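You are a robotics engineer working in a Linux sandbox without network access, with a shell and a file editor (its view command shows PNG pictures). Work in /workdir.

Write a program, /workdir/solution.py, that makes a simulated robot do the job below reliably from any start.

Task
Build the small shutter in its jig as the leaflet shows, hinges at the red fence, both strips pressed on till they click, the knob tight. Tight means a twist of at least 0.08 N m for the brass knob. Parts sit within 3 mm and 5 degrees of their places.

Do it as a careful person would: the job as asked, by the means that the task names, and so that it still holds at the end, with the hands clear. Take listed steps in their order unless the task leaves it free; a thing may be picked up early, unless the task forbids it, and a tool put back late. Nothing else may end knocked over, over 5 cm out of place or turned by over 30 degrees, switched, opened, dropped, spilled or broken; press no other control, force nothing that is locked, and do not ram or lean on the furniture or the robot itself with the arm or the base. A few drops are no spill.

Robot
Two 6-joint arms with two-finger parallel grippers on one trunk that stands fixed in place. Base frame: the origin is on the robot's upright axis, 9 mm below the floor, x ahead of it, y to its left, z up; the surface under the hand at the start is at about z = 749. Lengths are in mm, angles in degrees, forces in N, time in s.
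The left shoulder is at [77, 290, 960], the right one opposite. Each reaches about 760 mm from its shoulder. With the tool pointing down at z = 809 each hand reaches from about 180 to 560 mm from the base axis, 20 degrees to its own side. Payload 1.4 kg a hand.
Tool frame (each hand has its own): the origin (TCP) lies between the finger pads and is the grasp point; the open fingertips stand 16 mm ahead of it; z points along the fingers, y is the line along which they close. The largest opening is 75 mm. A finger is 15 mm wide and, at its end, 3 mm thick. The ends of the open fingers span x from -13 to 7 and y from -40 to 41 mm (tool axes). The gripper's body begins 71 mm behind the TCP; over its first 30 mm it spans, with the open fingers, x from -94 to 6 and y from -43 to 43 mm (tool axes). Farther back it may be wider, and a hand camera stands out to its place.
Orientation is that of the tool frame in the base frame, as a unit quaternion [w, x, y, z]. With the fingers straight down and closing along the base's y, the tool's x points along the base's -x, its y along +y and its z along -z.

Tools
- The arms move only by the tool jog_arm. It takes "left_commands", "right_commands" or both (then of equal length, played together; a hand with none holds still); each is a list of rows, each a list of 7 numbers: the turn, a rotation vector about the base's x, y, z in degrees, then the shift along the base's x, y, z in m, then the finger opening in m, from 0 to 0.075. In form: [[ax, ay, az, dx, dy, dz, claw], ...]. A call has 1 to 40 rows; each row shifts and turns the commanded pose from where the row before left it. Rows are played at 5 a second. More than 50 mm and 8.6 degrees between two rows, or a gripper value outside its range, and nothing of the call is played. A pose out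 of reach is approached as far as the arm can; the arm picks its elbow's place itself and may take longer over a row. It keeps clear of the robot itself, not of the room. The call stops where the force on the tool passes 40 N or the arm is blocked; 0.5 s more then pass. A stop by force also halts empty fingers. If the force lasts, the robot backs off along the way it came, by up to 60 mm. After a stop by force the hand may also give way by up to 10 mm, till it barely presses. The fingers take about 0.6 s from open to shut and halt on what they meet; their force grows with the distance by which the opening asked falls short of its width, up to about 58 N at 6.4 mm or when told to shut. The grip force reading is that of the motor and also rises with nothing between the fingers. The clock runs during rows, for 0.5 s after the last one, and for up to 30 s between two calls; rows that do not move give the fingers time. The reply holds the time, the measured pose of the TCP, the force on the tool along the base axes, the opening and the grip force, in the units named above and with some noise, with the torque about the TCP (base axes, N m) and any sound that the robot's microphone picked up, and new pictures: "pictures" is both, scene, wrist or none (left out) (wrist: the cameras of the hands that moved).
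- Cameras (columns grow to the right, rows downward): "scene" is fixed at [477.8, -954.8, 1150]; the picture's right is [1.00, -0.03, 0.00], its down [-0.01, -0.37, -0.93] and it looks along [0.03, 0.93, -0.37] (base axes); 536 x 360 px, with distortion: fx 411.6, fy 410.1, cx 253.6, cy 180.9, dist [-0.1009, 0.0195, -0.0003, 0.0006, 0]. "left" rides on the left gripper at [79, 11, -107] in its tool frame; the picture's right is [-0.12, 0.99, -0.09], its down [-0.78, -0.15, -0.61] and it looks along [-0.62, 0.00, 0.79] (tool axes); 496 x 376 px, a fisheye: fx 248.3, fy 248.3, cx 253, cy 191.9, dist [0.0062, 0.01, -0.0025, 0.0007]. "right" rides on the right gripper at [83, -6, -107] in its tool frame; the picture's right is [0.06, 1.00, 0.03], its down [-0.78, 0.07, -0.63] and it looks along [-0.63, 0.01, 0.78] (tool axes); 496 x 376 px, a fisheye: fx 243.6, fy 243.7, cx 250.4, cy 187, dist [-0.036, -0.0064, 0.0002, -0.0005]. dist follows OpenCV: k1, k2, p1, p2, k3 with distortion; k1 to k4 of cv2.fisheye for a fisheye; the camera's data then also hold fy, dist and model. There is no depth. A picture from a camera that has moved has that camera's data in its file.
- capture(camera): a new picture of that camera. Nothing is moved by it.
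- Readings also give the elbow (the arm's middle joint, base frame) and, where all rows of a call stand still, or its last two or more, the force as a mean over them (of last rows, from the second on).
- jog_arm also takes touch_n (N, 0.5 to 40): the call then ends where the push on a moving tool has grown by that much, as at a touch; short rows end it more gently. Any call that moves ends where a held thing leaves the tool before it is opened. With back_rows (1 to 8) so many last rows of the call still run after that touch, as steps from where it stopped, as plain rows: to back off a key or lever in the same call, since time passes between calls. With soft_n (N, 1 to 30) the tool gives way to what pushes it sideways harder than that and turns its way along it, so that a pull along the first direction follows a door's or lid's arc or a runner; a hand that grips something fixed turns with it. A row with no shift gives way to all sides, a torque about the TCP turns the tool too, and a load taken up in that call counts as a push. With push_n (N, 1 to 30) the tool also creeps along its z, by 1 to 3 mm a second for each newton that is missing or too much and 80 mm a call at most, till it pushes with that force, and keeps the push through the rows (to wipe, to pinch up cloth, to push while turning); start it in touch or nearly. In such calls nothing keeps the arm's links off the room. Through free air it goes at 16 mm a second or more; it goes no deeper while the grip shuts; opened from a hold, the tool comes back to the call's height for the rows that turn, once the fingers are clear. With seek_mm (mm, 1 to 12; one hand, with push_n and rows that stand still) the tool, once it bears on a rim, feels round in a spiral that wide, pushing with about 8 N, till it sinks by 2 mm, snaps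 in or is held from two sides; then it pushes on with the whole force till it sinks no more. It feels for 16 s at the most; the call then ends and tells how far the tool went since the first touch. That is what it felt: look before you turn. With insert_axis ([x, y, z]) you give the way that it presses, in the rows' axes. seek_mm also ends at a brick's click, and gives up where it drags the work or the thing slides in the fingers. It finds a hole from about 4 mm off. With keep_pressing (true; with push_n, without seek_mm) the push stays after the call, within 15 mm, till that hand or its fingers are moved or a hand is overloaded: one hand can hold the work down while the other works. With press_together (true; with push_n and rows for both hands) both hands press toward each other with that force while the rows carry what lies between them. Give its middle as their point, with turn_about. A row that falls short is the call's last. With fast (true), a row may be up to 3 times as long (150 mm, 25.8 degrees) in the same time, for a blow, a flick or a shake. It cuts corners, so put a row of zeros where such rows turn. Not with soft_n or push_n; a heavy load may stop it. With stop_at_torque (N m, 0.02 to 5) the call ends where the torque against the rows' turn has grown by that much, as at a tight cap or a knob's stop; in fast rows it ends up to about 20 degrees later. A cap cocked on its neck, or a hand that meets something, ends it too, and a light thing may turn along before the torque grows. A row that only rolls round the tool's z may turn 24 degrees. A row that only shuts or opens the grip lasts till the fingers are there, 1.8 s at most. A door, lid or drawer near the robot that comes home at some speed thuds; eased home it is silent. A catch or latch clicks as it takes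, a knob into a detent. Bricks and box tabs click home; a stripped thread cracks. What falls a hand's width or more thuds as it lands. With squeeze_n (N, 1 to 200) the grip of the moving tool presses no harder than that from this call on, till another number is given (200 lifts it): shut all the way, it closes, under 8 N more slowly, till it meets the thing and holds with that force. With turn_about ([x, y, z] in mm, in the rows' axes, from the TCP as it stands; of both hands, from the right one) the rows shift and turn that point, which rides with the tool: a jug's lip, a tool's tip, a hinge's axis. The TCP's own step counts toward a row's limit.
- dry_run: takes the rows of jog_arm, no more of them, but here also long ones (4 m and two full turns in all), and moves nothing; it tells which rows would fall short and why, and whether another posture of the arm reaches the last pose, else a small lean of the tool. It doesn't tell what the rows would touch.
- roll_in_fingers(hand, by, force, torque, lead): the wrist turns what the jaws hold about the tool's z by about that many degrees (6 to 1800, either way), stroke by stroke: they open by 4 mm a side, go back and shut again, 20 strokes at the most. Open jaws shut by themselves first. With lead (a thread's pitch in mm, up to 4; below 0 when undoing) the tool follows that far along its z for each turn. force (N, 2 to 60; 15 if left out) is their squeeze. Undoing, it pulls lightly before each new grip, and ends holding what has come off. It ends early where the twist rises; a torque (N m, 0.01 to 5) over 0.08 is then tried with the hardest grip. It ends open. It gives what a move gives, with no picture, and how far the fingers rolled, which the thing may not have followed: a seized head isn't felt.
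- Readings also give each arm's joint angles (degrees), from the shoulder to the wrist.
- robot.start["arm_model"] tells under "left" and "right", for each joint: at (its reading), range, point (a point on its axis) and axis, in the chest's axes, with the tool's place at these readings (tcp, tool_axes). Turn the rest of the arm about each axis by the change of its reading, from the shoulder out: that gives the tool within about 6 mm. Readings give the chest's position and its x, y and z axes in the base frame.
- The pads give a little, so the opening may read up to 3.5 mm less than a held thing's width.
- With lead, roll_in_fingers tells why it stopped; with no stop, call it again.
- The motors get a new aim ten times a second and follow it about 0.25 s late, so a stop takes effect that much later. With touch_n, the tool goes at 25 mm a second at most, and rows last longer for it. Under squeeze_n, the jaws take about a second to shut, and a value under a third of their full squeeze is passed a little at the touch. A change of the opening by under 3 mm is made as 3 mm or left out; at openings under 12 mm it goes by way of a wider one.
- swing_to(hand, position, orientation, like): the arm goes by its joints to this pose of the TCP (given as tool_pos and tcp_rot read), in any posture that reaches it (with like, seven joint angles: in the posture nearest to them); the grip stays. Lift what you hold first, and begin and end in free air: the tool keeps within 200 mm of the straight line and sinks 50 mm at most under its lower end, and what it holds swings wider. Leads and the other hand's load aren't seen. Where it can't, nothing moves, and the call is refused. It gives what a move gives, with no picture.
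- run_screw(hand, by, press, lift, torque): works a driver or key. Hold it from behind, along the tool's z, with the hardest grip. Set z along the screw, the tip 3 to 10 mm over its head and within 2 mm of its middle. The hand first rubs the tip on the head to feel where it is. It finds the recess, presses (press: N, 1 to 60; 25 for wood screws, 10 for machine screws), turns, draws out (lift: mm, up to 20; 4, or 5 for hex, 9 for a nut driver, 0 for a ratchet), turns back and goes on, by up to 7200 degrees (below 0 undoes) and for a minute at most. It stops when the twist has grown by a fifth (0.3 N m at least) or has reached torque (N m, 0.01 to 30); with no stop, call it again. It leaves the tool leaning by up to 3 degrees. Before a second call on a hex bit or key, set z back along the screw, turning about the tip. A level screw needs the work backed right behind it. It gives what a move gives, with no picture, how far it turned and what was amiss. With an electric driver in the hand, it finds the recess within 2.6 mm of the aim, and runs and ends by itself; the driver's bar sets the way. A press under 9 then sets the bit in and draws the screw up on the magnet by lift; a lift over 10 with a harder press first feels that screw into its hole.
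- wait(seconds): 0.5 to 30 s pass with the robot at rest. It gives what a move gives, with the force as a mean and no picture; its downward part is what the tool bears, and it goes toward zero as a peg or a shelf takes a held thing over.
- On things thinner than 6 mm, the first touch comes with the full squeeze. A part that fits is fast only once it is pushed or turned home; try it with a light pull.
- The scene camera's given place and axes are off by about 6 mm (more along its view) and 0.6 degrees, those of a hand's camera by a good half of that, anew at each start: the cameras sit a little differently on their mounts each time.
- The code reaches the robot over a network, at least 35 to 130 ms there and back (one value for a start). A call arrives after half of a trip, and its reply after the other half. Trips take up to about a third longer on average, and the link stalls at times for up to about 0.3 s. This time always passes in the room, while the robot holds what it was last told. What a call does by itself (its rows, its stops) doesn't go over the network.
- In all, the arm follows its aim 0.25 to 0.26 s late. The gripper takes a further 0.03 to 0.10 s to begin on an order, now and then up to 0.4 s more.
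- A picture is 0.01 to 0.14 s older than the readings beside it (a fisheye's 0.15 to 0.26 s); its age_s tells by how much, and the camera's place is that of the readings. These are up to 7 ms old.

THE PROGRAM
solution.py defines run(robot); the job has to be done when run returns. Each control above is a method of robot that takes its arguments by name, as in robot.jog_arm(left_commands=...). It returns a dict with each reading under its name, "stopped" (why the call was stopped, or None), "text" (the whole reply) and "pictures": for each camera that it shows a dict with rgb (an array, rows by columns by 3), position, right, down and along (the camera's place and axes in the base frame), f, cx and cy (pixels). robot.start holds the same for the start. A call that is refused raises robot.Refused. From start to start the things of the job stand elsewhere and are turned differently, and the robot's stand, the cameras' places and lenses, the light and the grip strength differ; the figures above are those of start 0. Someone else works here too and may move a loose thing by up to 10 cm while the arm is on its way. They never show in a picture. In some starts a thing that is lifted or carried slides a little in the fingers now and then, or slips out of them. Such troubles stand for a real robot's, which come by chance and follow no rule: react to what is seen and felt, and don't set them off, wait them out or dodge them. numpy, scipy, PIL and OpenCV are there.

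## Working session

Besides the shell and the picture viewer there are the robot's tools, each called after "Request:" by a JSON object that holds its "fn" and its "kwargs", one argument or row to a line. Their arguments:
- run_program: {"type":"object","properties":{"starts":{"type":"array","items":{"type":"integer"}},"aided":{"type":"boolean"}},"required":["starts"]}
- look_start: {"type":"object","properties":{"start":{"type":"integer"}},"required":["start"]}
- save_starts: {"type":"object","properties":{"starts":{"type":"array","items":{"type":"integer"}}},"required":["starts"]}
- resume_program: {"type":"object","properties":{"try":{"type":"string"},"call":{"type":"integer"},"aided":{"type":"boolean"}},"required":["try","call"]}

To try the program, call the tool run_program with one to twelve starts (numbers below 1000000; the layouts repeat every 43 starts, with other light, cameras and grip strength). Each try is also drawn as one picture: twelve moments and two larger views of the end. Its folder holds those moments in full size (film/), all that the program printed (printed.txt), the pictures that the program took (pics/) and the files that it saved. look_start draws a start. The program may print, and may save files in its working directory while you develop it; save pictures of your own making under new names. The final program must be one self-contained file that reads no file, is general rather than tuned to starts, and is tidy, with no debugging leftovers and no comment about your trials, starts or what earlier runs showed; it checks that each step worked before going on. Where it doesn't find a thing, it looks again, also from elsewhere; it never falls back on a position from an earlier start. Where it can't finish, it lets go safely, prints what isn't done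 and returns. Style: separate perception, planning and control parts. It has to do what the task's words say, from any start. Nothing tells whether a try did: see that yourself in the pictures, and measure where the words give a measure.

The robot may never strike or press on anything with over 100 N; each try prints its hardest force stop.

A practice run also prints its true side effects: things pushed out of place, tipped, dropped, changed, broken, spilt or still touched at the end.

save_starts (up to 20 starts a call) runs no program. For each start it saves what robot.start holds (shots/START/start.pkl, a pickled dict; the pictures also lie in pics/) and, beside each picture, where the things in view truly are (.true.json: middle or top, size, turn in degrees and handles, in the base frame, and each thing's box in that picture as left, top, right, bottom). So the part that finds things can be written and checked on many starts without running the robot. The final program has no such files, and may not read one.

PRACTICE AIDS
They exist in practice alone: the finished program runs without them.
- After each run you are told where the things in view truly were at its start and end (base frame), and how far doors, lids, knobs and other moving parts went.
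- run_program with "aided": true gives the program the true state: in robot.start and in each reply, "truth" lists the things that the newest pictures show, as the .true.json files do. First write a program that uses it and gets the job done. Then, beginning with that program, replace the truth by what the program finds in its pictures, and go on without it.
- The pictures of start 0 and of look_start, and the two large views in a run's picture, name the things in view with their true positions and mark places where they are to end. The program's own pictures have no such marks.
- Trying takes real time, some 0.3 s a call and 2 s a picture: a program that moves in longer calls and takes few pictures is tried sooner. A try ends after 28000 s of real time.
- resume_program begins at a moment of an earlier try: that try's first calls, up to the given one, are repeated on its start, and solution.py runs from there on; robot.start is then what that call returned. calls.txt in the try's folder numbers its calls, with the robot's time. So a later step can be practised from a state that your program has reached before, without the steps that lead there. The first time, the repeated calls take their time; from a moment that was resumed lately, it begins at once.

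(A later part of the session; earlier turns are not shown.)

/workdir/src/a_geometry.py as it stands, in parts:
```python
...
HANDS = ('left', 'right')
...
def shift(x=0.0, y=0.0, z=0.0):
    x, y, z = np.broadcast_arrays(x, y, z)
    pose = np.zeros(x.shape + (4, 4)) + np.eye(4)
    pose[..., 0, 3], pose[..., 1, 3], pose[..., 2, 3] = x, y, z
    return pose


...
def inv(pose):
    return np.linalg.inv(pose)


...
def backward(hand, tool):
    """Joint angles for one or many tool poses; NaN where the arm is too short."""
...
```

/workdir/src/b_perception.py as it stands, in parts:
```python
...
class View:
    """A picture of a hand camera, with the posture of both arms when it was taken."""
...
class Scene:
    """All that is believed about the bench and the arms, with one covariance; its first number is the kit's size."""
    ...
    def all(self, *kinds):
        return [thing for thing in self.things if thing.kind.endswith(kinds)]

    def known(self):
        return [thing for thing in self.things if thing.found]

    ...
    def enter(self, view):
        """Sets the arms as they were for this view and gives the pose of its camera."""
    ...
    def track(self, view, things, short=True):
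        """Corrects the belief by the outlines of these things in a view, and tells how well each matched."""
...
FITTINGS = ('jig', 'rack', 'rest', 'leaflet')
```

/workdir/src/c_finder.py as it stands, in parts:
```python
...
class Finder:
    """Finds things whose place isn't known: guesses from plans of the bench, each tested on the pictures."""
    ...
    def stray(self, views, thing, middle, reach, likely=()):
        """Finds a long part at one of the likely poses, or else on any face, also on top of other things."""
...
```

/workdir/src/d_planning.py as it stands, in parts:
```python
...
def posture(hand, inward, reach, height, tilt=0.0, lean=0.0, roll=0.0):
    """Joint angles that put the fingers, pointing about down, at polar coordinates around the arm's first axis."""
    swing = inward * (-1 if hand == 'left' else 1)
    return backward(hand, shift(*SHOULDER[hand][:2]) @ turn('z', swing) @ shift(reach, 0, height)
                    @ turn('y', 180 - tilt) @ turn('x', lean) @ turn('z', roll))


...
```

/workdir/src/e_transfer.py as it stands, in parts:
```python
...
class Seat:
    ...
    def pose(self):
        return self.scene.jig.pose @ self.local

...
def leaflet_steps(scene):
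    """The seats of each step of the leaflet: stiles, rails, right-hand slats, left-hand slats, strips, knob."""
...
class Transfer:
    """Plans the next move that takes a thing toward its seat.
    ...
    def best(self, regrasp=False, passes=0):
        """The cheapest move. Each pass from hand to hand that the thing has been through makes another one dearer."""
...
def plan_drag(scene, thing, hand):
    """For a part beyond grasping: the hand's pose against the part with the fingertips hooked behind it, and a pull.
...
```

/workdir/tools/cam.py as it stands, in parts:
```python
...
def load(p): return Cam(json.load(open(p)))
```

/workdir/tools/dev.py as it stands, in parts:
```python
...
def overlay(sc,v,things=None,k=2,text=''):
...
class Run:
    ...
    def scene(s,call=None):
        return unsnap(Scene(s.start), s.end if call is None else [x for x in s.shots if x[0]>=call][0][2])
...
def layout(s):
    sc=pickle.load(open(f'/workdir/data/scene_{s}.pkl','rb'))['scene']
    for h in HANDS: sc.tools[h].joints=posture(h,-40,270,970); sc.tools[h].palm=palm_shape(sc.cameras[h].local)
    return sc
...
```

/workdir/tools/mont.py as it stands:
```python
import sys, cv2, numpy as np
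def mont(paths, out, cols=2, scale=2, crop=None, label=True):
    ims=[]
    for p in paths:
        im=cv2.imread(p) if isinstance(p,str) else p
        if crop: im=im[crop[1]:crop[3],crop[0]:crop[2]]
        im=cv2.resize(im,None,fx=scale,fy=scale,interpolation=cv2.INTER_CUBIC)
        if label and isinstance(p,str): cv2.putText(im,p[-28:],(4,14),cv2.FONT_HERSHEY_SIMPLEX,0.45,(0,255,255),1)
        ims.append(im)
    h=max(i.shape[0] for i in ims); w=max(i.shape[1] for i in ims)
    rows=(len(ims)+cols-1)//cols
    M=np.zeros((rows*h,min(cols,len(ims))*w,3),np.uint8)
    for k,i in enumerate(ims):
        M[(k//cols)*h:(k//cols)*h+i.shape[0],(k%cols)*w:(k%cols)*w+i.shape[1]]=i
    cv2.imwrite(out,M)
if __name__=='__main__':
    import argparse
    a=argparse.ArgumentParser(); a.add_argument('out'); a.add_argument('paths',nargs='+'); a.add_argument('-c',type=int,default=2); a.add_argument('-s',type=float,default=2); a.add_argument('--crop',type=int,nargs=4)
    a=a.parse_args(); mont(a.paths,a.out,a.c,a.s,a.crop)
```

```bash
cd /workdir && sed -n 1,390p src/e_transfer.py
```

```text
def symmetries(kind):
    """The turns in its own frame after which a part serves as well. A strip only clicks with its upper face up."""
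    if kind == 'knob':
        return turn('z', np.arange(0, 360, 15))
    turns = np.array([np.eye(4), turn('z', 180), turn('x', 180), turn('y', 180)])
    return turns[:1 if 'stile' in kind else 2 if 'strip' in kind else 4]


def rolled(half, lean):
    """How a bar of this half size moves in its own frame as it is rolled over a lower edge."""
    y, z = np.sign(lean) * (2.5 - half[1]), 2.5 - half[2]
    return shift(0, y, z) @ turn('x', lean) @ shift(0, -y, -z)


def upper_face(up):
    """The quarter turns about its length that bring a part's z nearest to a direction in its frame."""
    return turn('x', -90 * round(np.degrees(np.arctan2(up[1], up[2])) / 90))


def level_frame(pose):
    """A frame at a pose whose z points up and whose x lies under the pose's own."""
    return shift(*pose[:3, 3]) @ turn('z', np.degrees(np.arctan2(pose[1, 0], pose[0, 0])))


def end_offsets(thing, wanted, pose=None):
    """How far the two lower ends of a part are from where they would be at the wanted pose, along that pose's axes."""
    ends = np.array([[-1, 0, -1], [1, 0, -1]]) * thing.half * [thing.kind != 'knob', 1, 1]
    return apply(inv(wanted) @ (thing.pose if pose is None else pose), ends) - ends


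class Seat:
    """A part's place in the jig. The part goes in against its own z and is guided over the given depth.

    It may come in rolled about its length by one of the leans, and then falls level when it is let go.
    A slat's seat may have a relay: another slot of the same step, where one hand can leave the slat for the other.
    """
    HOVER = 7.0

    def __init__(self, scene, name, kind, pose, depth, leans=(0,)):
        self.scene, self.name, self.kind, self.depth, self.leans = scene, name, kind, depth, np.array(leans)
        self.nominal, self.thing, self.fast, self.relay = shift(z=JIG_FLOOR) @ pose, None, False, None

    @property
    def local(self):
        return shift(*self.nominal[:3, 3] * (self.scene.scale - 1)) @ self.nominal

    @property
    def pose(self):
        return self.scene.jig.pose @ self.local

    @property
    def resting(self):
        """The part's pose in the jig; the knob stands higher till it is screwed down."""
        return self.local @ shift(z=KNOB_THREAD * (self.kind == 'knob' and not self.fast))

    @property
    def pegged(self):
        return self.kind.endswith(('rail', 'strip', 'knob'))

    @property
    def done(self):
        return bool(self.thing) and (self.fast or not self.kind.endswith(('strip', 'knob')))

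    def holds(self, thing, pose):
        """Whether a part at this pose sits in the seat. A slat has play in its slots, and a strip may not be down yet."""
        allowed = (3, 3.5, 5) if self.kind == 'slat' else (2.5, 2.5, 4.2 if 'strip' in self.kind else 2.5)
        return (np.abs(end_offsets(thing, self.scene.jig.pose @ self.resting, pose)) < allowed).all()

    def way_in(self, lean):
        """The part's poses against the seat, from where it is lined up to where it is let go."""
        leaning = rolled(SHAPES[self.kind].half, lean)
        if self.kind != 'slat':
            return [shift(z=self.depth + self.HOVER) @ leaning, inv(self.local) @ self.resting @ leaning]
        last = 13 + abs(lean) / 4
        one_end_first = (3.5, 42, -5), (3.5, 29, -5), (-4.5, 28, -5), (-4.5, last + 1, -2), (0, last, 0)
        return [turn('x', SLOT_LEAN - SLAT_LEAN) @ shift(x, 0, z) @ leaning @ turn('y', pitch)
                for x, z, pitch in one_end_first]


def leaflet_steps(scene):
    """The seats of each step of the leaflet: stiles, rails, right-hand slats, left-hand slats, strips, knob."""
    across, slat_height, sides = turn('z', 90), 16.1, np.linspace(-1, 1, 7)
    slat_xs = SLOT_MOUTHS[::-1] - (STILE_TOP - slat_height) * np.tan(np.radians(SLOT_LEAN))
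    slots = [Seat(scene, 'slat %d from the right' % (k + 1), 'slat', shift(x, 0, slat_height) @ turn('y', SLAT_LEAN) @ across,
                  28, range(-28, 5, 4)) for k, x in enumerate(slat_xs)]
    for *firsts, last in (slots[:4], slots[4:]):
        for seat in firsts:
            seat.relay = copy.copy(last)
    return [
        [Seat(scene, kind, kind, shift(0, y, STILE_TOP / 2), JIG_RIM - JIG_FLOOR, 9 * sides)
         for kind, y in (('hinged stile', STILE_Y), ('studded stile', -STILE_Y))],
        [Seat(scene, side + ' cross rail', 'cross rail', shift(x, 0, LAP_TOP + 7.55) @ across, DOWEL_TOP - LAP_TOP)
         for side, x in (('right', DOWEL_X), ('left', -DOWEL_X))],
        *[[seat] for seat in slots],
        [Seat(scene, kind, kind, shift(0, y, STILE_TOP + 3.5), top - STILE_TOP, 7.5 * sides)
         for kind, y, top in (('two-hole strip', STILE_Y, DOWEL_TOP), ('three-hole strip', -STILE_Y, STUD_TOP))],
        [Seat(scene, 'knob', 'knob', shift(0, -STILE_Y, STILE_TOP + 20), STUD_TOP - STILE_TOP - 7)],
    ]


class Grasps:
    """The ways to hold a thing: tool poses in its frame, the direction of each back from the thing, and their cost."""
    TILTS = (-30, -20, -10, 0, 10, 20, 30, 38, 44)

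    def __init__(self, thing):
        (self.of_knob if thing.kind == 'knob' else self.of_bar)(thing.half)
        self.cost = (self.tilt.clip(-55, 55) / 25) ** 2 + (self.along / (0.25 if 'stile' in thing.kind else 0.6)) ** 2
        self.cost[np.abs(self.along) * thing.half[0] > 120], self.adopted = np.inf, -1

    def of_bar(self, half):
        face, heading, self.tilt, self.along = (values.ravel() for values in np.meshgrid(
            (0, 90, 180, 270), (0, 180), self.TILTS, (0, .15, -.15, .3, -.3, .5, -.5, .74, -.74, .85, -.85)))
        on_side = face % 180 > 0
        self.width, height = 2 * np.where(on_side, half[2], half[1]), 2 * np.where(on_side, half[1], half[2])
        self.depth = np.interp(height, (5, 7, 15, 28, 30), (4.3, 6.5, 11.5, 15, 16.5))
        tip = height / 2 - self.depth + 5.7 * np.abs(np.sin(np.radians(self.tilt)))
        self.pose = (turn('x', face) @ shift(self.along * half[0], 0, tip) @ turn('z', heading)
                     @ turn('y', 180 - self.tilt) @ shift(z=-FINGERTIP))
        self.way = turn('x', face)[:, :3, 2]

    def of_knob(self, half):
        """The knob is held across its head. One that has fallen over is also taken from its side, or by its ends."""
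        for_fallen = np.outer((-1, 1), (26, 36, 46, 49, 62, 76, 90, 92, 106)).ravel()
        heading, self.tilt, self.along, self.width, self.depth = (values.ravel() for values in np.meshgrid(
            np.arange(0, 360, 7.5), (*self.TILTS, 47, 50, 51, 52, *for_fallen), 0, 2 * half[0], 14.5))
        fallen, by_ends = np.isin(self.tilt, for_fallen), np.abs(self.tilt) == 90
        past = np.where(fallen, 4, np.interp(self.tilt, (50, 52), (7, 2)))
        self.pose = (shift(z=(half[2] - 5 - fallen) * ~by_ends) @ turn('z', heading) @ turn('y', 180 - self.tilt)
                     @ turn('z', 90 * by_ends) @ shift(z=past - FINGERTIP))
        self.way = np.where(fallen[:, None], -self.pose[:, :3, 2], [0, 0, 1])

    def adopt(self, grasp):
        """Replaces the grasp that is most like the given one by it, and tells its number."""
        self.adopted = (norm((self.pose - grasp).swapaxes(1, 2)) @ [30, 90, 30, 1]).argmin()
        self.pose[self.adopted], self.cost[self.adopted] = grasp, 0
        return self.adopted


class Hold:
    """One hand's grasp of a thing at one pose, with the opening at which the fingers come and go."""

    def __init__(self, hand, pose, grasps, number, rise, which=0):
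        self.hand, self.pose, self.rise, self.which = hand, pose, rise, which
        self.grasp, self.way = grasps.pose[number], grasps.way[number]
        self.width, self.depth, self.opening = grasps.width[number], grasps.depth[number], grasps.width[number] + 22

    def tool(self, pose, back=0.0):
        """The tool's pose, this far back from the grasp, if the thing has the given pose."""
        return pose @ shift(*self.way * back) @ self.grasp


def posture_cost(tool, poses):
    """Grows as the joints near their limits and the elbow comes straight."""
    joints = tool.roughly_for(poses)
    room, straight = np.fmin(joint_room(joints), body_room(poses) / 3), (58 - joints[..., 2]).clip(0)
    cost = 7 / room.clip(3.5, 25) + (straight / 13) ** 2 + 3 * (straight - 24).clip(0)
    return np.where((room > 3.5) & (straight < 30), cost, np.inf)


def cheapest(costs):
    """The index of the least of the costs, or None if all are endless."""
    index = np.unravel_index(np.argmin(costs), np.shape(costs))
    return index if np.isfinite(np.asarray(costs)[index]) else None


class Station:
    """What it costs one hand to hold a thing at some poses by each grasp. Room is tested only when asked for."""

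    def __init__(self, scene, hand, thing, grasps, poses, rise, costs, approaches=()):
        self.hand, self.thing, self.grasps, self.poses, self.rise, self.holds = hand, thing, grasps, poses, rise, {}
        self.space = Space(scene, hand, [thing], alone=True)
        ways = np.einsum('pij,nj->pni', poses[:, :3, :3], grasps.way)
        self.cost = np.where(ways[..., 2] > 0.65, costs, np.inf)
        which, number = np.nonzero(np.isfinite(self.cost))
        low, give = poses[which] @ grasps.pose[number], 1 + 5 * (number == grasps.adopted)
        passed = [low, shift(*ways[which, number].T * rise) @ low] + [on[which] @ grasps.pose[number] for on in approaches]
        tips = (low[:, 2, 3] + FINGERTIP * low[:, 2, 2] - 5.7 * np.abs(low[:, 2, 0])
                - (grasps.width[number] / 2 + 4) * np.abs(low[:, 2, 1]))
        above = np.minimum(np.minimum(self.space.tool.palm_height(low), low[:, 2, 3]) - 8, tips + give) > self.space.floor
        self.cost[which, number] += np.where(above, np.max([posture_cost(self.space.tool, at) for at in passed], 0), np.inf)

    def tested(self, number, which=None):
        """The hold if its room was tested before; else it is tested now, which may raise its cost."""
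        which = self.cost[:, number].argmin() if which is None else which
        if (which, number) in self.holds:
            return self.holds[which, number]
        hold = self.holds[which, number] = Hold(self.hand, self.poses[which], self.grasps, number, self.rise, which)
        tool, costs = self.space.tool, {}
        joints = tool.joints_for(hold.tool(hold.pose))
        for play in (11, 7, 4):
            room = self.space.room(joints, hold.width + 2 * play, 5, floor=False)
            costs[play] = 2 / play + 2 / room if room > 1 else np.inf
            if room >= 5:
                break
        play = min(costs, key=costs.get)
        hold.opening = hold.width + 2 * play
        if self.thing.kind == 'knob' and room > -5:
            costs[play] = min(costs[play], 15 - room)
        part, palm = Body(*self.thing.body(hold.pose)), Body(tool.palm, hold.tool(hold.pose))
        fingers = [Body(*finger) for x in (-3, 3) if self.thing.kind != 'knob'
                   for finger in tool.hand_bodies(hold.tool(hold.pose @ shift(x)), hold.width + 4)[:2]]
        clear = (palm.room(part, 6) >= 6 and all(finger.room(part, 1) > 0 for finger in fingers)
                 and min(joint_room(joints), joint_room(tool.joints_for(hold.tool(hold.pose, self.rise)))) > 0)
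        self.cost[which, number] += costs[play] - 0.58 if clear else np.inf
        return None


class Transfer:
    """Plans the next move that takes a thing toward its seat.

    A move has a hold to take the thing with and one to put it with. If it doesn't end in the seat, it ends on a
    stopover, from where another grasp goes on. A move may pass the thing from hand to hand on its way.
    After misses, chance has a part in the choice, so that the same move isn't tried over and over.
    """
    RISE, DETOUR_COST, FAR_COST, OVERTURN_COST, TOPPLING_COST = 32.0, 4.0, 40.0, 60.0, 100.0
    TAKING_LEAN = {'stile': 15, 'rail': 12, 'strip': 5, 'slat': 0, 'knob': 0}

    def __init__(self, scene, thing, seat, misses=0):
        self.scene, self.thing, self.seat, self.grasps = scene, thing, seat, Grasps(thing)
        self.misses, self.whim = misses, min(misses, 4) / 2
        self.grasps.cost += scene.random.uniform(0, self.whim, len(self.grasps.cost))
        self.takes = self.in_hand() if thing.held else self.at_rest(thing.pose)
        self.up = self.grasps.way[self.grasps.adopted] if thing.held else thing.pose[2, :3]
        alike, grasps = symmetries(thing.kind), self.grasps
        ways = [seat.way_in(lean) for lean in seat.leans]
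        costs = 2 * (seat.leans / np.abs(seat.leans).max(initial=1)).repeat(len(alike))[:, None] ** 2
        costs += np.tile(alike[:, 2, 2:3] < 0, (len(ways), 1)) * self.OVERTURN_COST
        costs = costs + grasps.cost + (grasps.along / (0.25 if thing.kind == 'three-hole strip' else 0.4)) ** 2
        costs[:, (grasps.tilt != 0) & (thing.kind == 'knob')] = np.inf
        *approaches, poses = [np.vstack([seat.pose @ step @ alike for step in steps]) for steps in zip(*ways)]
        self.puts = self.stations(poses, 22, [costs] * 2, approaches)

    def stations(self, poses, rise, costs, approaches=()):
        whims = self.scene.random.uniform(0, self.whim, (len(poses), 1))
        return [Station(self.scene, hand, self.thing, self.grasps, poses, rise, cost + whims, approaches)
                for hand, cost in zip(HANDS, costs)]

    def at_rest(self, pose):
        """A lying part can be taken by fingers that lean a little; it rolls up to them as they shut."""
        thing, face = self.thing, upper_face(pose[2])
        most = self.TAKING_LEAN[thing.kind.split()[-1]]
        shares = np.linspace(-1, 1, 7) if most else np.zeros(1)
        poses = pose @ face @ rolled(np.abs(thing.half @ face[:3, :3]), most * shares) @ inv(face)
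        return self.stations(poses, self.RISE, [self.grasps.cost + 3 * shares[:, None] ** 2] * 2)

    def in_hand(self):
        thing = self.thing
        number, stations = self.grasps.adopt(inv(thing.local)), self.stations(thing.pose[None], 0, [np.inf] * 2)
        station = stations[HANDS.index(thing.parent.hand)]
        station.cost[0, number], station.holds[0, number] = 0, Hold(station.hand, thing.pose, self.grasps, number, 0)
        return stations

    def best(self, regrasp=False, passes=0):
        """The cheapest move. Each pass from hand to hand that the thing has been through makes another one dearer."""
        moves = [None if regrasp else self.direct()]
        detours = [(self.hand_to_hand, self.FAR_COST), (self.by_turning_over, self.FAR_COST)]
        if self.thing.kind == 'slat':
            detours[:0] = [(self.by_relay, self.DETOUR_COST + 6)] * (not regrasp)
            detours.append((self.by_stopover, self.TOPPLING_COST))
        else:
            detours.insert(0, (self.by_stopover, self.DETOUR_COST + 3))
        for detour, too_dear in detours:
            if all(move.cost > too_dear for move in filter(None, moves)):
                moves.append(detour())
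        return min(filter(None, moves), default=None,
                   key=lambda move: move.cost + passes * self.FAR_COST * bool(move.passing))

    def move(self, cost, take, put, passing=None, seated=True):
        return SimpleNamespace(thing=self.thing, seat=self.seat, cost=cost, take=take, put=put,
                               passing=passing, seated=seated)

    def direct(self, takes=None):
        takes = takes or self.takes
        while True:
            costs = np.array([take.cost.min(0) + put.cost.min(0) for take, put in zip(takes, self.puts)])
            if not cheapest(costs):
                return None
            side, number = cheapest(costs)
            take, put = takes[side].tested(number), self.puts[side].tested(number)
            if take and put:
                return self.move(costs.min(), take, put)

    def by_relay(self):
        if not self.seat.relay:
            return None
        first = Transfer(self.scene, self.thing, self.seat.relay, self.misses).direct()
        second = self.direct(self.at_rest(self.seat.relay.pose))
        if first and second:
            first.cost += second.cost + self.DETOUR_COST
        return second and first

    def stopovers(self, flat):
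        """Poses in which the thing, turned by flat, would lie free on the bench or on top of the jig."""
        scene, thing = self.scene, self.thing
        others = [other.body() for other in scene.known() if other is not thing]
        back, cell = inv(scene.jig.pose), 4.0

        def cells(points):
            return np.int32(points[..., :2] / cell + 250).clip(0, 499)

        free = np.zeros((500, 500), np.uint8)
        cv2.fillConvexPoly(free, cells(BENCH), 1)
        for shape, pose in others + [(SHELF, shift())]:
            cv2.fillConvexPoly(free, cv2.convexHull(cells(apply(back @ pose, shape.points))), 0)
        x, y, heading = (values.ravel() for values in np.meshgrid(
            np.arange(-500, 501, 20), np.arange(-148, 300, 20), np.arange(0, 360, 15)))
        spots = shift(x, y, -apply(thing.body(flat)[1], thing.shape.points)[:, 2].min()) @ turn('z', heading)
        spine = (spots @ shift(np.linspace(-1, 1, 13) * (thing.half[0] - 10))[:, None])[..., :3, 3]
        room = cv2.distanceTransform(free, cv2.DIST_L2, 5).T[tuple(cells(spine).T)].min(1) * cell
        poses = spots[room > 30] @ flat
        if thing.half[0] > 130:
            across = (np.abs(x) <= 80) & (y == 0) & (np.abs(heading % 180 - 90) <= 30)
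            lengthwise = (x == 0) & (np.abs(y) <= 40) & (heading % 180 == 0)
            on_rim = shift(z=JIG_RIM * scene.scale) @ spots[across | lengthwise] @ flat
            space = Space(scene, HANDS[0], [thing, scene.jig], alone=True)
            clear = [space.room_for([Body(*thing.body(scene.jig.pose @ pose))], 12) >= 12 for pose in on_rim]
            poses = np.vstack([poses, on_rim[clear]])
        return scene.jig.pose @ np.random.default_rng(0).permutation(poses)[:600 if thing.kind == 'knob' else 1500]

    def by_stopover(self):
        """A fallen knob that can't be stood up from where it lies is first laid where it can."""
        if self.thing.kind != 'knob':
            return self.by_way_of(self.stopovers(inv(upper_face(self.up))), self.puts)
        standing = self.stopovers(shift())
        return self.by_way_of(standing, self.puts) or self.by_way_of(
            self.stopovers(turn('x', KNOB_FALLEN)), self.stations(standing[:100], self.RISE, [self.grasps.cost] * 2))

    def by_way_of(self, poses, puts, further=2):
        """The move to one of the poses from which the thing can go on to the puts, if need be by further stopovers.

        Where there is no such chain, the thing is at least brought nearer to its seat.
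        """
        if not len(poses):
            return None
        downs = self.stations(poses, self.RISE, [np.where(take.cost.min(0) < np.inf, 0, np.inf) for take in self.takes])
        ups = self.stations(poses, self.RISE + 12, [np.where(put.cost.min(0) < np.inf, 0, np.inf) for put in puts])
        unlike = (poses[:, None] - self.seat.pose @ symmetries(self.thing.kind)).swapaxes(2, 3)
        far = np.inf if further else 4 * self.FAR_COST + (norm(unlike) ** 2 @ [5, 0, 0, 1e-4]).min(1)
        while True:
            first = np.hstack([take.cost.min(0) + down.cost for take, down in zip(self.takes, downs)])
            second = np.hstack([2 * up.cost + put.cost.min(0) for up, put in zip(ups, puts)])
            costs = first.min(1) + np.minimum(second.min(1), far)
            if not cheapest(costs):
                break
            which = costs.argmin()
            side, number = divmod(first[which].argmin(), len(self.grasps.cost))
            holds = [self.takes[side].tested(number), downs[side].tested(number, which)]
            if cheapest(second[which]):
                side, number = divmod(second[which].argmin(), len(self.grasps.cost))
                holds += [ups[side].tested(number, which), puts[side].tested(number)]
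            if all(holds):
                toppling = self.TOPPLING_COST * (self.thing.kind == 'slat')
                return self.move(costs.min() + self.DETOUR_COST + toppling, *holds[:2], seated=False)
        if not (further and cheapest(first)):
            return None
        onward = second.min(1).argsort()[:200]
        costs = self.FAR_COST + second.min(1)[onward, None] + self.grasps.cost
        return self.by_way_of(poses, self.stations(poses[onward], self.RISE, [costs] * 2), further - 1)

    def by_turning_over(self):
        """A part that is the wrong way up goes to the other hand, in a grasp that could lay it down the right way up."""
        if self.up[2] > 0.5 or self.thing.kind == 'knob':
            return None
        costs = [self.grasps.cost + self.FAR_COST / 2] * 2
        return self.hand_to_hand(self.stations(self.stopovers(shift())[:100], self.RISE, costs))

    def hand_to_hand(self, puts=None):
        grasps, meeting, puts = self.grasps, Meeting(self.scene, self.thing, self.grasps), puts or self.puts
        apart = np.abs(grasps.along[:, None] - grasps.along) * self.thing.half[0]
        palms = np.vstack([tool.palm.points for tool in self.scene.tools.values()])
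        spans = grasps.pose[:, 0] @ np.insert(palms, 3, 1, 1).T
        beside = spans.min(1)[:, None] - spans.max(1) > 24
        fitting = np.where((apart > 48) & (beside | beside.T | (grasps.way @ grasps.way.T < 0.5)), self.DETOUR_COST, np.inf)
        pairs = np.array([fitting, fitting])
        for _ in range(600):
            costs = pairs + [take.cost.min(0)[:, None] + put.cost.min(0) for take, put in zip(self.takes, puts[::-1])]
            if not cheapest(costs):
                break
            side, first, second = cheapest(costs)
            take, put = self.takes[side].tested(first), puts[1 - side].tested(second)
            if take and put:
                passing = meeting.holds((take.hand, first), (put.hand, second))
                if passing:
                    return self.move(costs.min(), take, put, passing)
                pairs[side, first, second] = np.inf
        return None
```

```bash
cd /workdir && sed -n 457,500p src/e_transfer.py; cat tools/fall.py; cat > /tmp/t2.py <<'E'
exec(open('tools/dev.py').read())
def trace(*a): print(*a)
R=Run('044_start1113'); sc=R.scene(34); s0=Scene(R.start)
d='runs/043_start1113/pics/'; V=[]
for n in ['051','054','056','059','062','064','066']:
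    p=json.load(open(d+n+'_right.json')); p['rgb']=cv2.imread(d+n+'_right.png')[...,::-1].copy()
    g=shift(*p['position']); g[:3,:3]=Rotation.from_matrix(np.c_[p['right'],p['down'],p['along']]).as_matrix()
    j=backward('right',g@inv(s0.cameras['right'].local))
    V.append(View('right',p,{'right':j,'left':posture('left',-40,270,970)},dict.fromkeys(HANDS,75.)))
t=sc.all('hinged stile')[0]; t.found=False
for v in V: print({k.kind:(m.seen,m.total) for k,m in sc.track(v,[k for k in sc.known() if k.kind not in FITTINGS[2:]]).items() if m.total})
F=Finder(sc); t0=time.time(); F.stray(V,t,t.pose[:3,3],370,[t.pose]); print(t.found,t.pose,time.time()-t0); sc.enter(V[-1])
print(inv(sc.all('studded stile')[0].pose)@t.pose)
pickle.dump({'scene':sc},open('data/scene_1113f.pkl','wb'))
cv2.imwrite('view/o.png',np.hstack([overlay(sc,v,sc.all('stile'),2)[:, 100:900] for v in (V[4],V[6])]))
E
rm -f view/o.png; timeout 500 python3 /tmp/t2.py
```

```text
def plan_drag(scene, thing, hand):
    """For a part beyond grasping: the hand's pose against the part with the fingertips hooked behind it, and a pull.

    The part swerves as it is pulled off its middle, and more so if it has to pivot about something in its way.
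    If it can't be pulled, it is pushed toward the other hand.
    """
    space, part = Space(scene, hand, [thing], alone=True), Body(*thing.body())
    tools, sides = hooks(scene, thing, space.tool, 60000)
    course, pivoting = scene.random.uniform((-35, -1.3), (35, 1.3), (len(tools), 2)).T
    length, tips = np.geomspace(18, 140, len(tools)), (tools @ shift(z=FINGERTIP))[:, :3, 3]
    pulls, levers = -length[:, None] * (sides @ turn('z', course))[:, :3, 1], tips - thing.pose[:3, 3]
    swerve = np.degrees(np.cross(levers, pulls)[:, 2] / (thing.half[0] ** 2 / 2 + norm(levers) ** 2))
    swerve *= 1 + pivoting.clip(0)
    pushing = (tools[:, :3, 2] * sides[:, :3, 1]).sum(1) < -0.15

    def dragged(k, share=1.0):
        return shift(*(tips[k] + share * pulls[k]).T) @ turn('z', share * swerve[k]) @ shift(*-tips[k].T) @ thing.pose

    def remoteness(poses):
        """A part that points at the shoulder can be grasped farther out."""
        out = (poses[..., :3, 3] - np.where(pushing[:, None], SHOULDER[OTHER[hand]], SHOULDER[hand])) * [1, 1, 0]
        return norm(out) - 100 * np.abs((unit(out) * poses[..., :3, 0]).sum(-1))

    def free(k, margin):
        *fingers, palm = [Body(*body) for body in space.tool.hand_bodies(tools[k], 0)]
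        return (palm.room(part, 8) >= 8
                and all(finger.low[2] > space.floor and finger.room(part, 0) > -5 for finger in fingers)
                and all(space.room_for([Body(*thing.body(shift(z=1) @ dragged(k, share)))], 8, floor=False)
                        >= margin * share - 1
                        and space.room(space.tool.joints_for(shift(*share * pulls[k]) @ tools[k]), 0, 6, floor=False) >= 6
                        for share in np.linspace(1, 0, 7)))

    left = remoteness(dragged(slice(None)))
    costs = sum(posture_cost(space.tool, shift(*pulls.T * share) @ shift(z=rise) @ tools)
                for share in (0, 1) for rise in (-5, 30))
    costs += 30 / (space.tool.palm_height(tools) - space.floor) + (norm(levers) / thing.half[0]).clip(0, 1) ** 4 * 4
    costs += left.clip(430) / 12 + (course / 30) ** 2 + (swerve / 25) ** 2 + 8 * pivoting.clip(0) ** 0.3
    costs += pushing * (100 + (course / 6) ** 2 - length / 15)
    costs[(np.abs(course - swerve) > 40) | (left > remoteness(thing.pose) - 4)] = np.inf
    for margin, k in itertools.product((9, 1), np.argsort(costs)[:np.isfinite(costs).sum()]):
        if (margin == 1 or not pushing[k]) and free(k, margin):
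            trace('drag', hand, norm(levers[k]), space.tool.joints_for(tools[k]), course[k], length[k], swerve[k])
            return SimpleNamespace(thing=thing, hand=hand, touch=inv(thing.pose) @ tools[k], pull=pulls[k], cost=costs[k],
                                   outcome=inv(thing.pose) @ dragged(k))
"""fall.py layouts: planning for parts that lie the wrong way up"""
import sys; A=sys.argv[1:]; sys.argv=sys.argv[:1]
exec(open('/workdir/tools/plan.py').read().split("if __name__")[0])
for s in A:
    sc=layout(int(s)); r=np.random.default_rng(int(s))
    for t in sc.all('stile','rail','strip'):
        a=r.choice([90,270]) if 'stile' in t.kind else 180
        t.local=t.local@turn('x',a)
    t0=time.time(); print(s,simulate(sc),round(time.time()-t0),flush=True)
{'studded stile': (np.float64(71.55798658138754), np.int64(372)), 'two-hole strip': (np.float64(123.02779883530766), np.int64(126)), 'three-hole strip': (np.float64(132.60506601649757), np.int64(137)), 'knob': (np.float64(21.10722416686639), np.int64(25)), 'jig': (np.float64(300.1656507086554), np.int64(404)), 'rack': (np.float64(24.787186977701996), np.int64(37)), 'slat': (np.float64(22.930751731979626), np.int64(38))}
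{'studded stile': (np.float64(41.501497421975486), np.int64(229)), 'two-hole strip': (np.float64(9.853580329318), np.int64(10)), 'knob': (np.float64(20.686330379604367), np.int64(25)), 'jig': (np.float64(237.513558034952), np.int64(309))}
{'studded stile': (np.float64(63.24977365286598), np.int64(374)), 'two-hole strip': (np.float64(88.17115783556858), np.int64(90)), 'knob': (np.float64(21.140714271851827), np.int64(23)), 'jig': (np.float64(234.46016226231734), np.int64(305))}
{'studded stile': (np.float64(34.78371988809397), np.int64(191)), 'two-hole strip': (np.float64(83.48486642919997), np.int64(110)), 'three-hole strip': (np.float64(80.59089482630048), np.int64(109)), 'knob': (np.float64(21.024786407091263), np.int64(23)), 'jig': (np.float64(353.4113572935427), np.int64(446)), 'rack': (np.float64(27.164530486951282), np.int64(48)), 'slat': (np.float64(8.860782764608569), np.int64(26))}
{'studded stile': (np.float64(0.5891932948656392), np.int64(28)), 'knob': (np.float64(15.85810758872569), np.int64(25)), 'jig': (np.float64(247.42225114172314), np.int64(392)), 'cross rail': (np.float64(1.5774351329024023), np.int64(15))}
{'studded stile': (np.float64(7.115705438582059e-09), np.int64(4)), 'knob': (np.float64(23.580591228745597), np.int64(26)), 'jig': (np.float64(263.00470231319275), np.int64(352)), 'rack': (np.float64(19.691708668712632), np.int64(33)), 'cross rail': (np.float64(2.939270726657804), np.int64(3)), 'slat': (np.float64(15.479300877882887), np.int64(23))}
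{'studded stile': (np.float64(0.0), np.int64(4)), 'knob': (np.float64(12.75729402824847), np.int64(20)), 'jig': (np.float64(234.75162110117026), np.int64(361)), 'cross rail': (np.float64(27.789006078735667), np.int64(46))}
guess 1
guess 193 hinged stile [ 481. -260.   36.] 97/129 hinged stile [ 575. -386.   37.] 113/160 hinged stile [ 507. -287.   37.] 89/116 hinged stile [ 508. -287.   39.] 77/94
guess 40 hinged stile [ 493. -258.   20.] 218/252 hinged stile [663. -76.  25.] 149/197 hinged stile [ 483. -262.   28.] 168/252 hinged stile [ 578. -386.   27.] 171/262
through hinged stile -15.095232646612658 778.0
through hinged stile 35.94238441297392 838.0
through hinged stile 233.1980087525568 263.0
through hinged stile 232.62677216849704 263.0
guess 6 hinged stile [ 493. -258.   17.] 527/612 hinged stile [664. -74.  20.] 301/427 hinged stile [ 486. -261.   22.] 334/505
True [[  -0.99   -0.     -0.15  493.22]
 [  -0.15    0.04    0.99 -258.04]
 [   0.      1.     -0.04  756.66]
 [   0.      0.      0.      1.  ]] 13.855738878250122
[[-1.    0.   -0.01 -0.48]
 [-0.01  0.04  1.   25.17]
 [ 0.    1.   -0.04  2.19]
 [ 0.    0.    0.    1.  ]]
```

View /workdir/view/o.png

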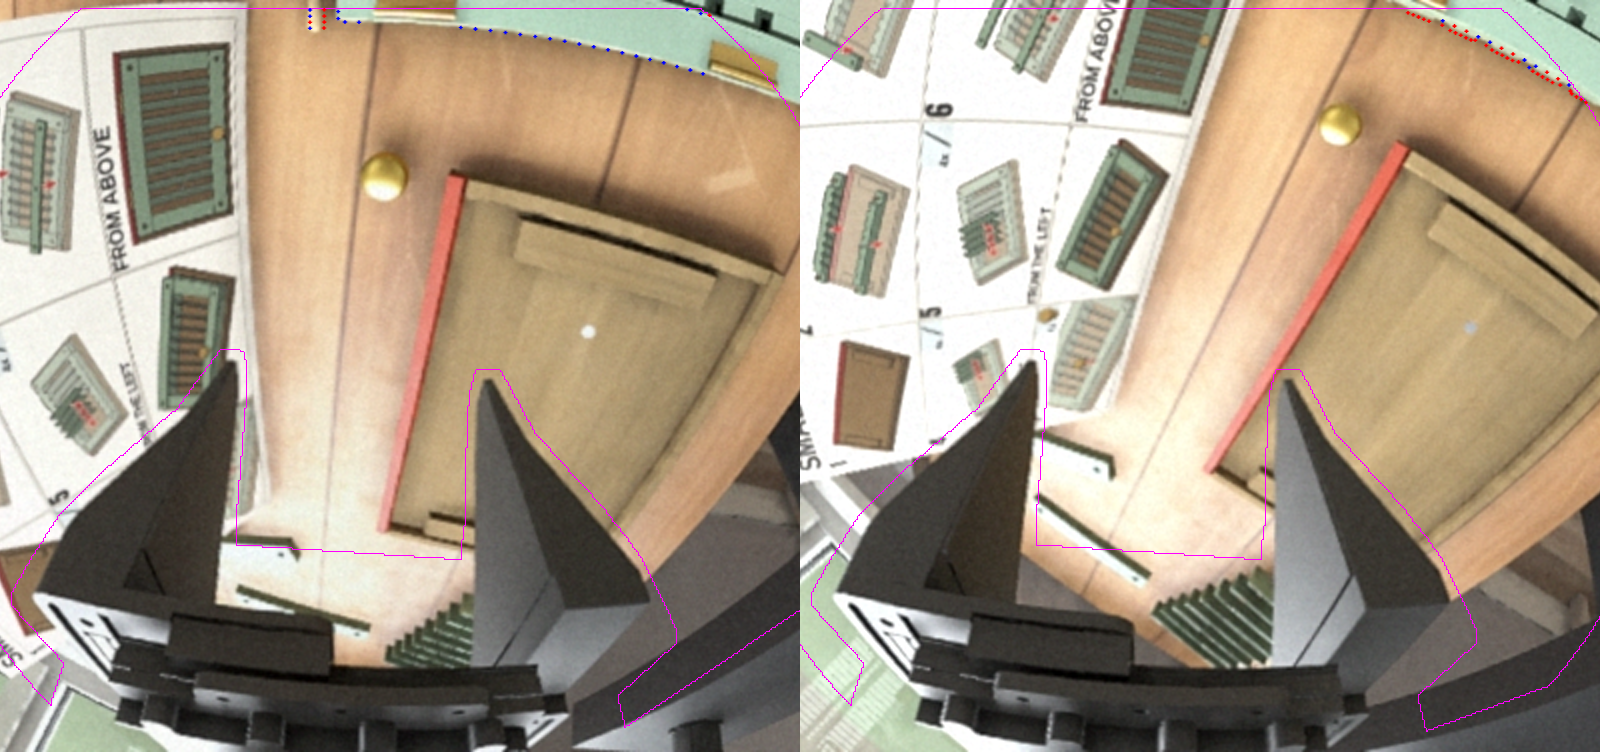

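```bash
cd /workdir && cat tools/ev.py | head -30; for d in runs/03[0-9]_* runs/04*; do if [ -f $d/trace.txt ]; then n=$(grep -c "left the tool" $d/trace.txt); if [ $n -gt 0 ]; then echo "$d $(grep -v '^calls' $d/printed.txt | tail -1 | cut -c1-40) :: $(awk -F'|' '/ move /{m=$2} /!reply.*left the tool/{split(m,a," "); printf "%s:%s%s ", $1, a[3], a[4]}' $d/trace.txt)"; fi; fi; done; ls -d runs/03[0-9]_* runs/04* | wc -l
```

```text
"""ev.py run [a b]: all events, short"""
import sys,glob,re
d=glob.glob(f'/workdir/runs/*{sys.argv[1]}')[-1]; a,b=map(int,sys.argv[2:4]) if len(sys.argv)>2 else (0,1e9); out=[];last=None
for l in open(d+'/trace.txt'):
    m=re.match(r'(\d+)\|\d+ !(.*)',l)
    if not m or not a<=int(m[1])<=b: continue
    t=m[2]
    for x,y in (('trouble the ',''),("isn't where it should be",'LOST'),('reply jog_arm ',''),(' from the right',''),('search ','?'),('-hole strip',''),('cross ',''),('trouble ','')): t=t.replace(x,y)
    if re.match(r"survey 1\d set|dropped|\{'heard': 'snap|pressed.*True",t): continue
    if 'left the tool' in t: t='SLIP'
    t=re.sub(r"\{'(\w+) hand out of reach.*?: \"?'?row \d+ \(row \d+: (.*?);.*",r'\1: \2',t)
    t=re.sub(r' False \[.*','-',t); t=re.sub(r'\. *(?=[ \]])','',t); t=re.sub(r' +',' ',t).replace('[ ','[').replace(' True','')[:90]
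    if t==last: out[-1]+='*'
    else: out.append(f'{m[1]} {t}')
    last=t
print('==',d[14:],'; '.join(out))
runs/035_start11 _pickle.PicklingError: Can't pickle <cla :: 132:studdedstile 209:crossrail 
runs/035_start12 _pickle.PicklingError: Can't pickle <cla :: 768:knob0.33 785:knob0.33 804:knob0.33 
runs/035_start19 _pickle.PicklingError: Can't pickle <cla :: 174:crossrail 
runs/036_start1 Not done: knob. :: 52:studdedstile 505:knob0.28 
runs/036_start11 The shutter is built. :: 715:knob0.28 724:knob0.28 732:knob0.28 744:knob0.28 752:knob0.28 761:knob0.28 769:knob0.28 793:knob0.28 801:knob0.28 
runs/036_start12 The shutter is built. :: 728:knob0.32 738:knob0.32 
runs/036_start2 The shutter is built. :: 698:knob0.28 
runs/036_start8 The shutter is built. :: 736:knob0.36 744:knob0.36 753:knob0.36 762:knob0.36 770:knob0.36 779:knob0.36 786:knob0.36 811:knob0.36 819:knob0.36 828:knob0.36 836:knob0.36 845:knob0.36 854:knob0.36 863:knob0.36 872:knob0.36 
runs/037_start13 The shutter is built. :: 839:three-holestrip 
runs/037_start22 Not done: slat 5 from the right, slat 6  :: 225:crossrail 
runs/037_start26 Not done: slat 1 from the right, slat 2  :: 105:studdedstile 
runs/037_start7 Not done: knob. :: 660:knob0.37 683:knob1.37 
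runs/038_start29 The shutter is built. :: 781:knob0.47 
runs/038_start34 Not done: two-hole strip, three-hole str :: 489:two-holestrip 514:two-holestrip 538:two-holestrip 
runs/041_start34 The shutter is built. :: 761:knob0.63 
runs/042_start1041 The shutter is built. :: 38:hingedstile 61:hingedstile 
runs/042_start1073 The shutter is built. :: 710:knob0.30 
runs/043_start1075 The shutter is built. :: 166:crossrail 518:three-holestrip 
runs/043_start1083 The shutter is built. :: 737:knob0.28 
runs/043_start1086 The shutter is built. :: 747:two-holestrip 844:two-holestrip 
runs/043_start1100 The shutter is built. :: 517:three-holestrip 
runs/044_start1113 The shutter is built. :: 90:studdedstile 
99
```

```bash
cd /workdir && cat > /tmp/t3.py <<'E'
exec(open('tools/dev.py').read())
def trace(*a): print(*a)
sc=layout('1113f'); st=leaflet_steps(sc)[0]
for seat in st:
    t=sc.all(seat.kind)[0]; t0=time.time(); m=Transfer(sc,t,seat).best(); print(seat.kind,m and m.cost,time.time()-t0)
    for h in HANDS:
        t0=time.time(); d=plan_drag(sc,t,h); print(h,d and d.cost,time.time()-t0,flush=True)
E
timeout 570 python3 /tmp/t3.py; grep -n "^class Shape" -A95 src/a_geometry.py; grep -n "^class Thing" -A32 src/b_perception.py
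```

```text
hinged stile None 2.3649182319641113
left None 11.519379615783691
right None 37.65361714363098
studded stile None 2.096243143081665
left None 3.9152793884277344
right None 31.857298374176025
150:class Shape:
151-    """A union of convex pieces, with sample points along the edges that a camera can see."""
152-
153-    def __init__(self, half=(0, 0, 0)):
154-        self.half = np.array(half, float)
155-        self.corners, self.faces, self.material, self.creased, self.samples = [], [], [], [], []
156-
157-    def hull(self, corners, material, creased=True):
158-        corners = np.array(list(corners), float)
159-        self.corners.append(corners)
160-        self.faces.append(np.unique(ConvexHull(corners).equations.round(5), axis=0))
161-        self.material.append(material)
162-        self.creased.append(creased)
163-
164-    def box(self, xs, ys, zs, material, creased=True):
165-        self.hull(itertools.product(xs, ys, zs), material, creased)
166-
167-    def line(self, start, end, radius=0.0, material=-1):
168-        """Sample rows: point, tangent, radius of a rounded edge, material to one side (for holes), length."""
169-        start, end = np.array(start, float), np.array(end, float)
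170-        length = norm(end - start)
171-        count = max(1, int(length / np.clip(length / 8, 3, 7)))
172-        points = start + np.outer((np.arange(count) + 0.5) / count, end - start)
173-        return np.c_[points, np.tile([*unit(end - start), radius, material, length], (count, 1))]
174-
175-    def rounded(self, start, end, radius):
176-        self.samples += [self.line(start, end, radius), self.line(end, start, radius)]
177-
178-    def rod(self, start, end, radius, material, outlined=True):
179-        across = np.linalg.svd([np.subtract(end, start)])[2][1:]
180-        ring = radius * turn('z', np.arange(8) * 45.0)[:, :2, 0] @ across
181-        self.hull(np.vstack([ring + start, ring + end]), material, creased=False)
182-        if outlined:
183-            self.rounded(start, end, radius)
184-
185-    def hole(self, x, radius):
186-        for ring, z in itertools.product(turn('z', np.arange(10) * 36.0), (0, 2 * self.half[2])):
187-            tangent = ring[:3, 1] if z else -ring[:3, 1]
188-            self.samples.append([[*(ring[:3, 0] * radius + [x, 0, z]), *-tangent, 0, DARK, 2 * radius]])
189-
190-    def finish(self):
191-        """Finds the creases and puts the origin in the middle of the main body."""
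192-        most = max(len(faces) for faces in self.faces)
193-        self.planes = np.array([np.resize(faces, (most, 4)) for faces in self.faces], np.float32)
194-        for corners, faces in itertools.compress(zip(self.corners, self.faces), self.creased):
195-            for one, two in itertools.combinations(faces, 2):
196-                ends = corners[np.abs(np.c_[corners, np.ones(len(corners))] @ np.c_[one, two]).max(1) < 0.01]
197-                if len(ends) == 2:
198-                    rows = self.line(*ends)
199-                    for a, b in ((one[:3], two[:3]), (two[:3], one[:3])):
200-                        beyond = 0.3 * unit(b - (a @ b) * a) - 0.03 * a
201-                        rows = rows[self.distance(rows[:, :3] + beyond) > 0]
202-                    self.samples.append(rows)
203-        middle = np.array([0, 0, self.half[2]])
204-        self.samples = np.vstack(self.samples)
205-        self.samples[:, :3] -= middle
206-        self.corners = [corners - middle for corners in self.corners]
207-        self.planes[..., 3] += self.planes[..., :3] @ middle
208-        self.material = np.array(self.material)
209-        self.points = np.vstack(self.corners + [self.samples[:, :3]])
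210-        self.low, self.high = self.points.min(0), self.points.max(0)
211-        return self
212-
213-    def distance(self, points):
214-        """Signed distance of points from the shape, a little short near corners."""
215-        return (self.planes[..., :3] @ points.T.astype(np.float32) + self.planes[..., 3:]).max(1).min(0)
216-
217-    def cast(self, origin, rays):
218-        """Which of the rays hit the shape, how far along, on which piece and on a face with which normal."""
219-        rays = np.where(rays == 0, 1e-9, rays)
220-        ends = (np.array([self.low, self.high]) - origin)[:, None] / rays
221-        index = np.flatnonzero(np.maximum(ends.min(0).max(1), 0) < ends.max(0).min(1))
222-        rate = self.planes[..., :3] @ rays[index].T.astype(np.float32) + np.float32(1e-12)
223-        along = -(self.planes @ np.r_[origin, 1]).astype(np.float32)[..., None] / rate
224-        entries = np.where(rate < 0, along, -np.inf)
225-        entry = entries.max(1)
226-        entry[(entry < 0) | (entry > np.where(rate > 0, along, np.inf).min(1))] = np.inf
227-        hit = np.flatnonzero(np.isfinite(entry.min(0)))
228-        piece = entry.argmin(0)[hit]
229-        return index[hit], entry[piece, hit], piece, self.planes[piece, entries[piece, :, hit].argmax(1), :3]
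230-
231-
232-# The kit at its nominal size. Long parts lie along their x. The jig's y points to the red fence.
233-JIG_FLOOR, JIG_RIM = 10.0, 19.8
234-STILE_Y, STILE_TOP, LAP_TOP, DOWEL_X, DOWEL_TOP, STUD_TOP = 81.4, 29.8, 14.2, 138.65, 35.7, 45.5
235-SLOT_MOUTHS = -90.85 + 28.11 * np.arange(8)
236-SLOT_LEAN, SLAT_LEAN, KNOB_THREAD, KNOB_FALLEN = 28.0, 33.0, 4.0, 71.0
237-RACK_PITCH, RACK_FLOOR, REST_TOP = 30.2, 5.7, 13.0
238-
239-
240-def stile_shape(hinged):
241-    shape = Shape((155, 15.5, STILE_TOP / 2))
242-    inner = -1 if hinged else 1
243-    slotted = (6.7 * inner, 15.5 * inner)
244-    shape.box((-122.1, 122.1), (-15.5 * inner, slotted[0]), (0, STILE_TOP), GREEN)
245-    shape.box((-122.1, 122.1), slotted, (0, 3.5), GREEN)
115:class Thing(Node):
116-    def __init__(self, scene, kind):
117-        super().__init__(scene, scene.table, np.eye(4), np.zeros(6))
118-        self.kind, self.shape, self.found = kind, SHAPES[kind], False
119-
120-    @property
121-    def half(self):
122-        return self.shape.half * self.scene.scale
123-
124-    @property
125-    def held(self):
126-        return isinstance(self.parent, Tool)
127-
128-    def body(self, pose=None):
129-        return self.shape, (self.pose if pose is None else pose) @ np.diag([self.scene.scale] * 3 + [1])
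130-
131-
132-class Tool(Node):
133-    """Where a hand truly is: each joint has a fixed offset, sags under weight and has some play.
134-
135-    As the elbow comes straight, the whole arm also strays by some millimetres.
136-    """
137-    PLAY = np.array([0.12, 0.06, 0.06, 0.09, 0.08, 0.08, 4.5, 4.5, 3.0])
138-
139-    def __init__(self, scene, hand, joints, palm):
140-        self.hand, self.joints, self.palm, self.gap, self.cache = hand, joints, palm, OPEN, (None, None, None)
141-        shoulder = Node(scene, None, shift(*SHOULDER[hand]) @ turn('y', -1), [1.2, 1.2, 1.5, 0.2, 0.35, 0.1])
142-        super().__init__(scene, shoulder, np.r_[np.zeros(6), 0, 0.06, 0.045, 0.3, 0.55, 1.1, 0 * self.PLAY],
143-                         [0.45, 0.3, 0.3, 2.4, 1.9, 2.2, 0, 0.02, 0.02, 0.12, 0.15, 0.4, *self.PLAY])
144-
145-    def errors(self, joints):
146-        return self.local[:6] + self.local[6:12] * weight_torques(joint_frames(self.hand, joints)) + self.local[12:18]
147-
```

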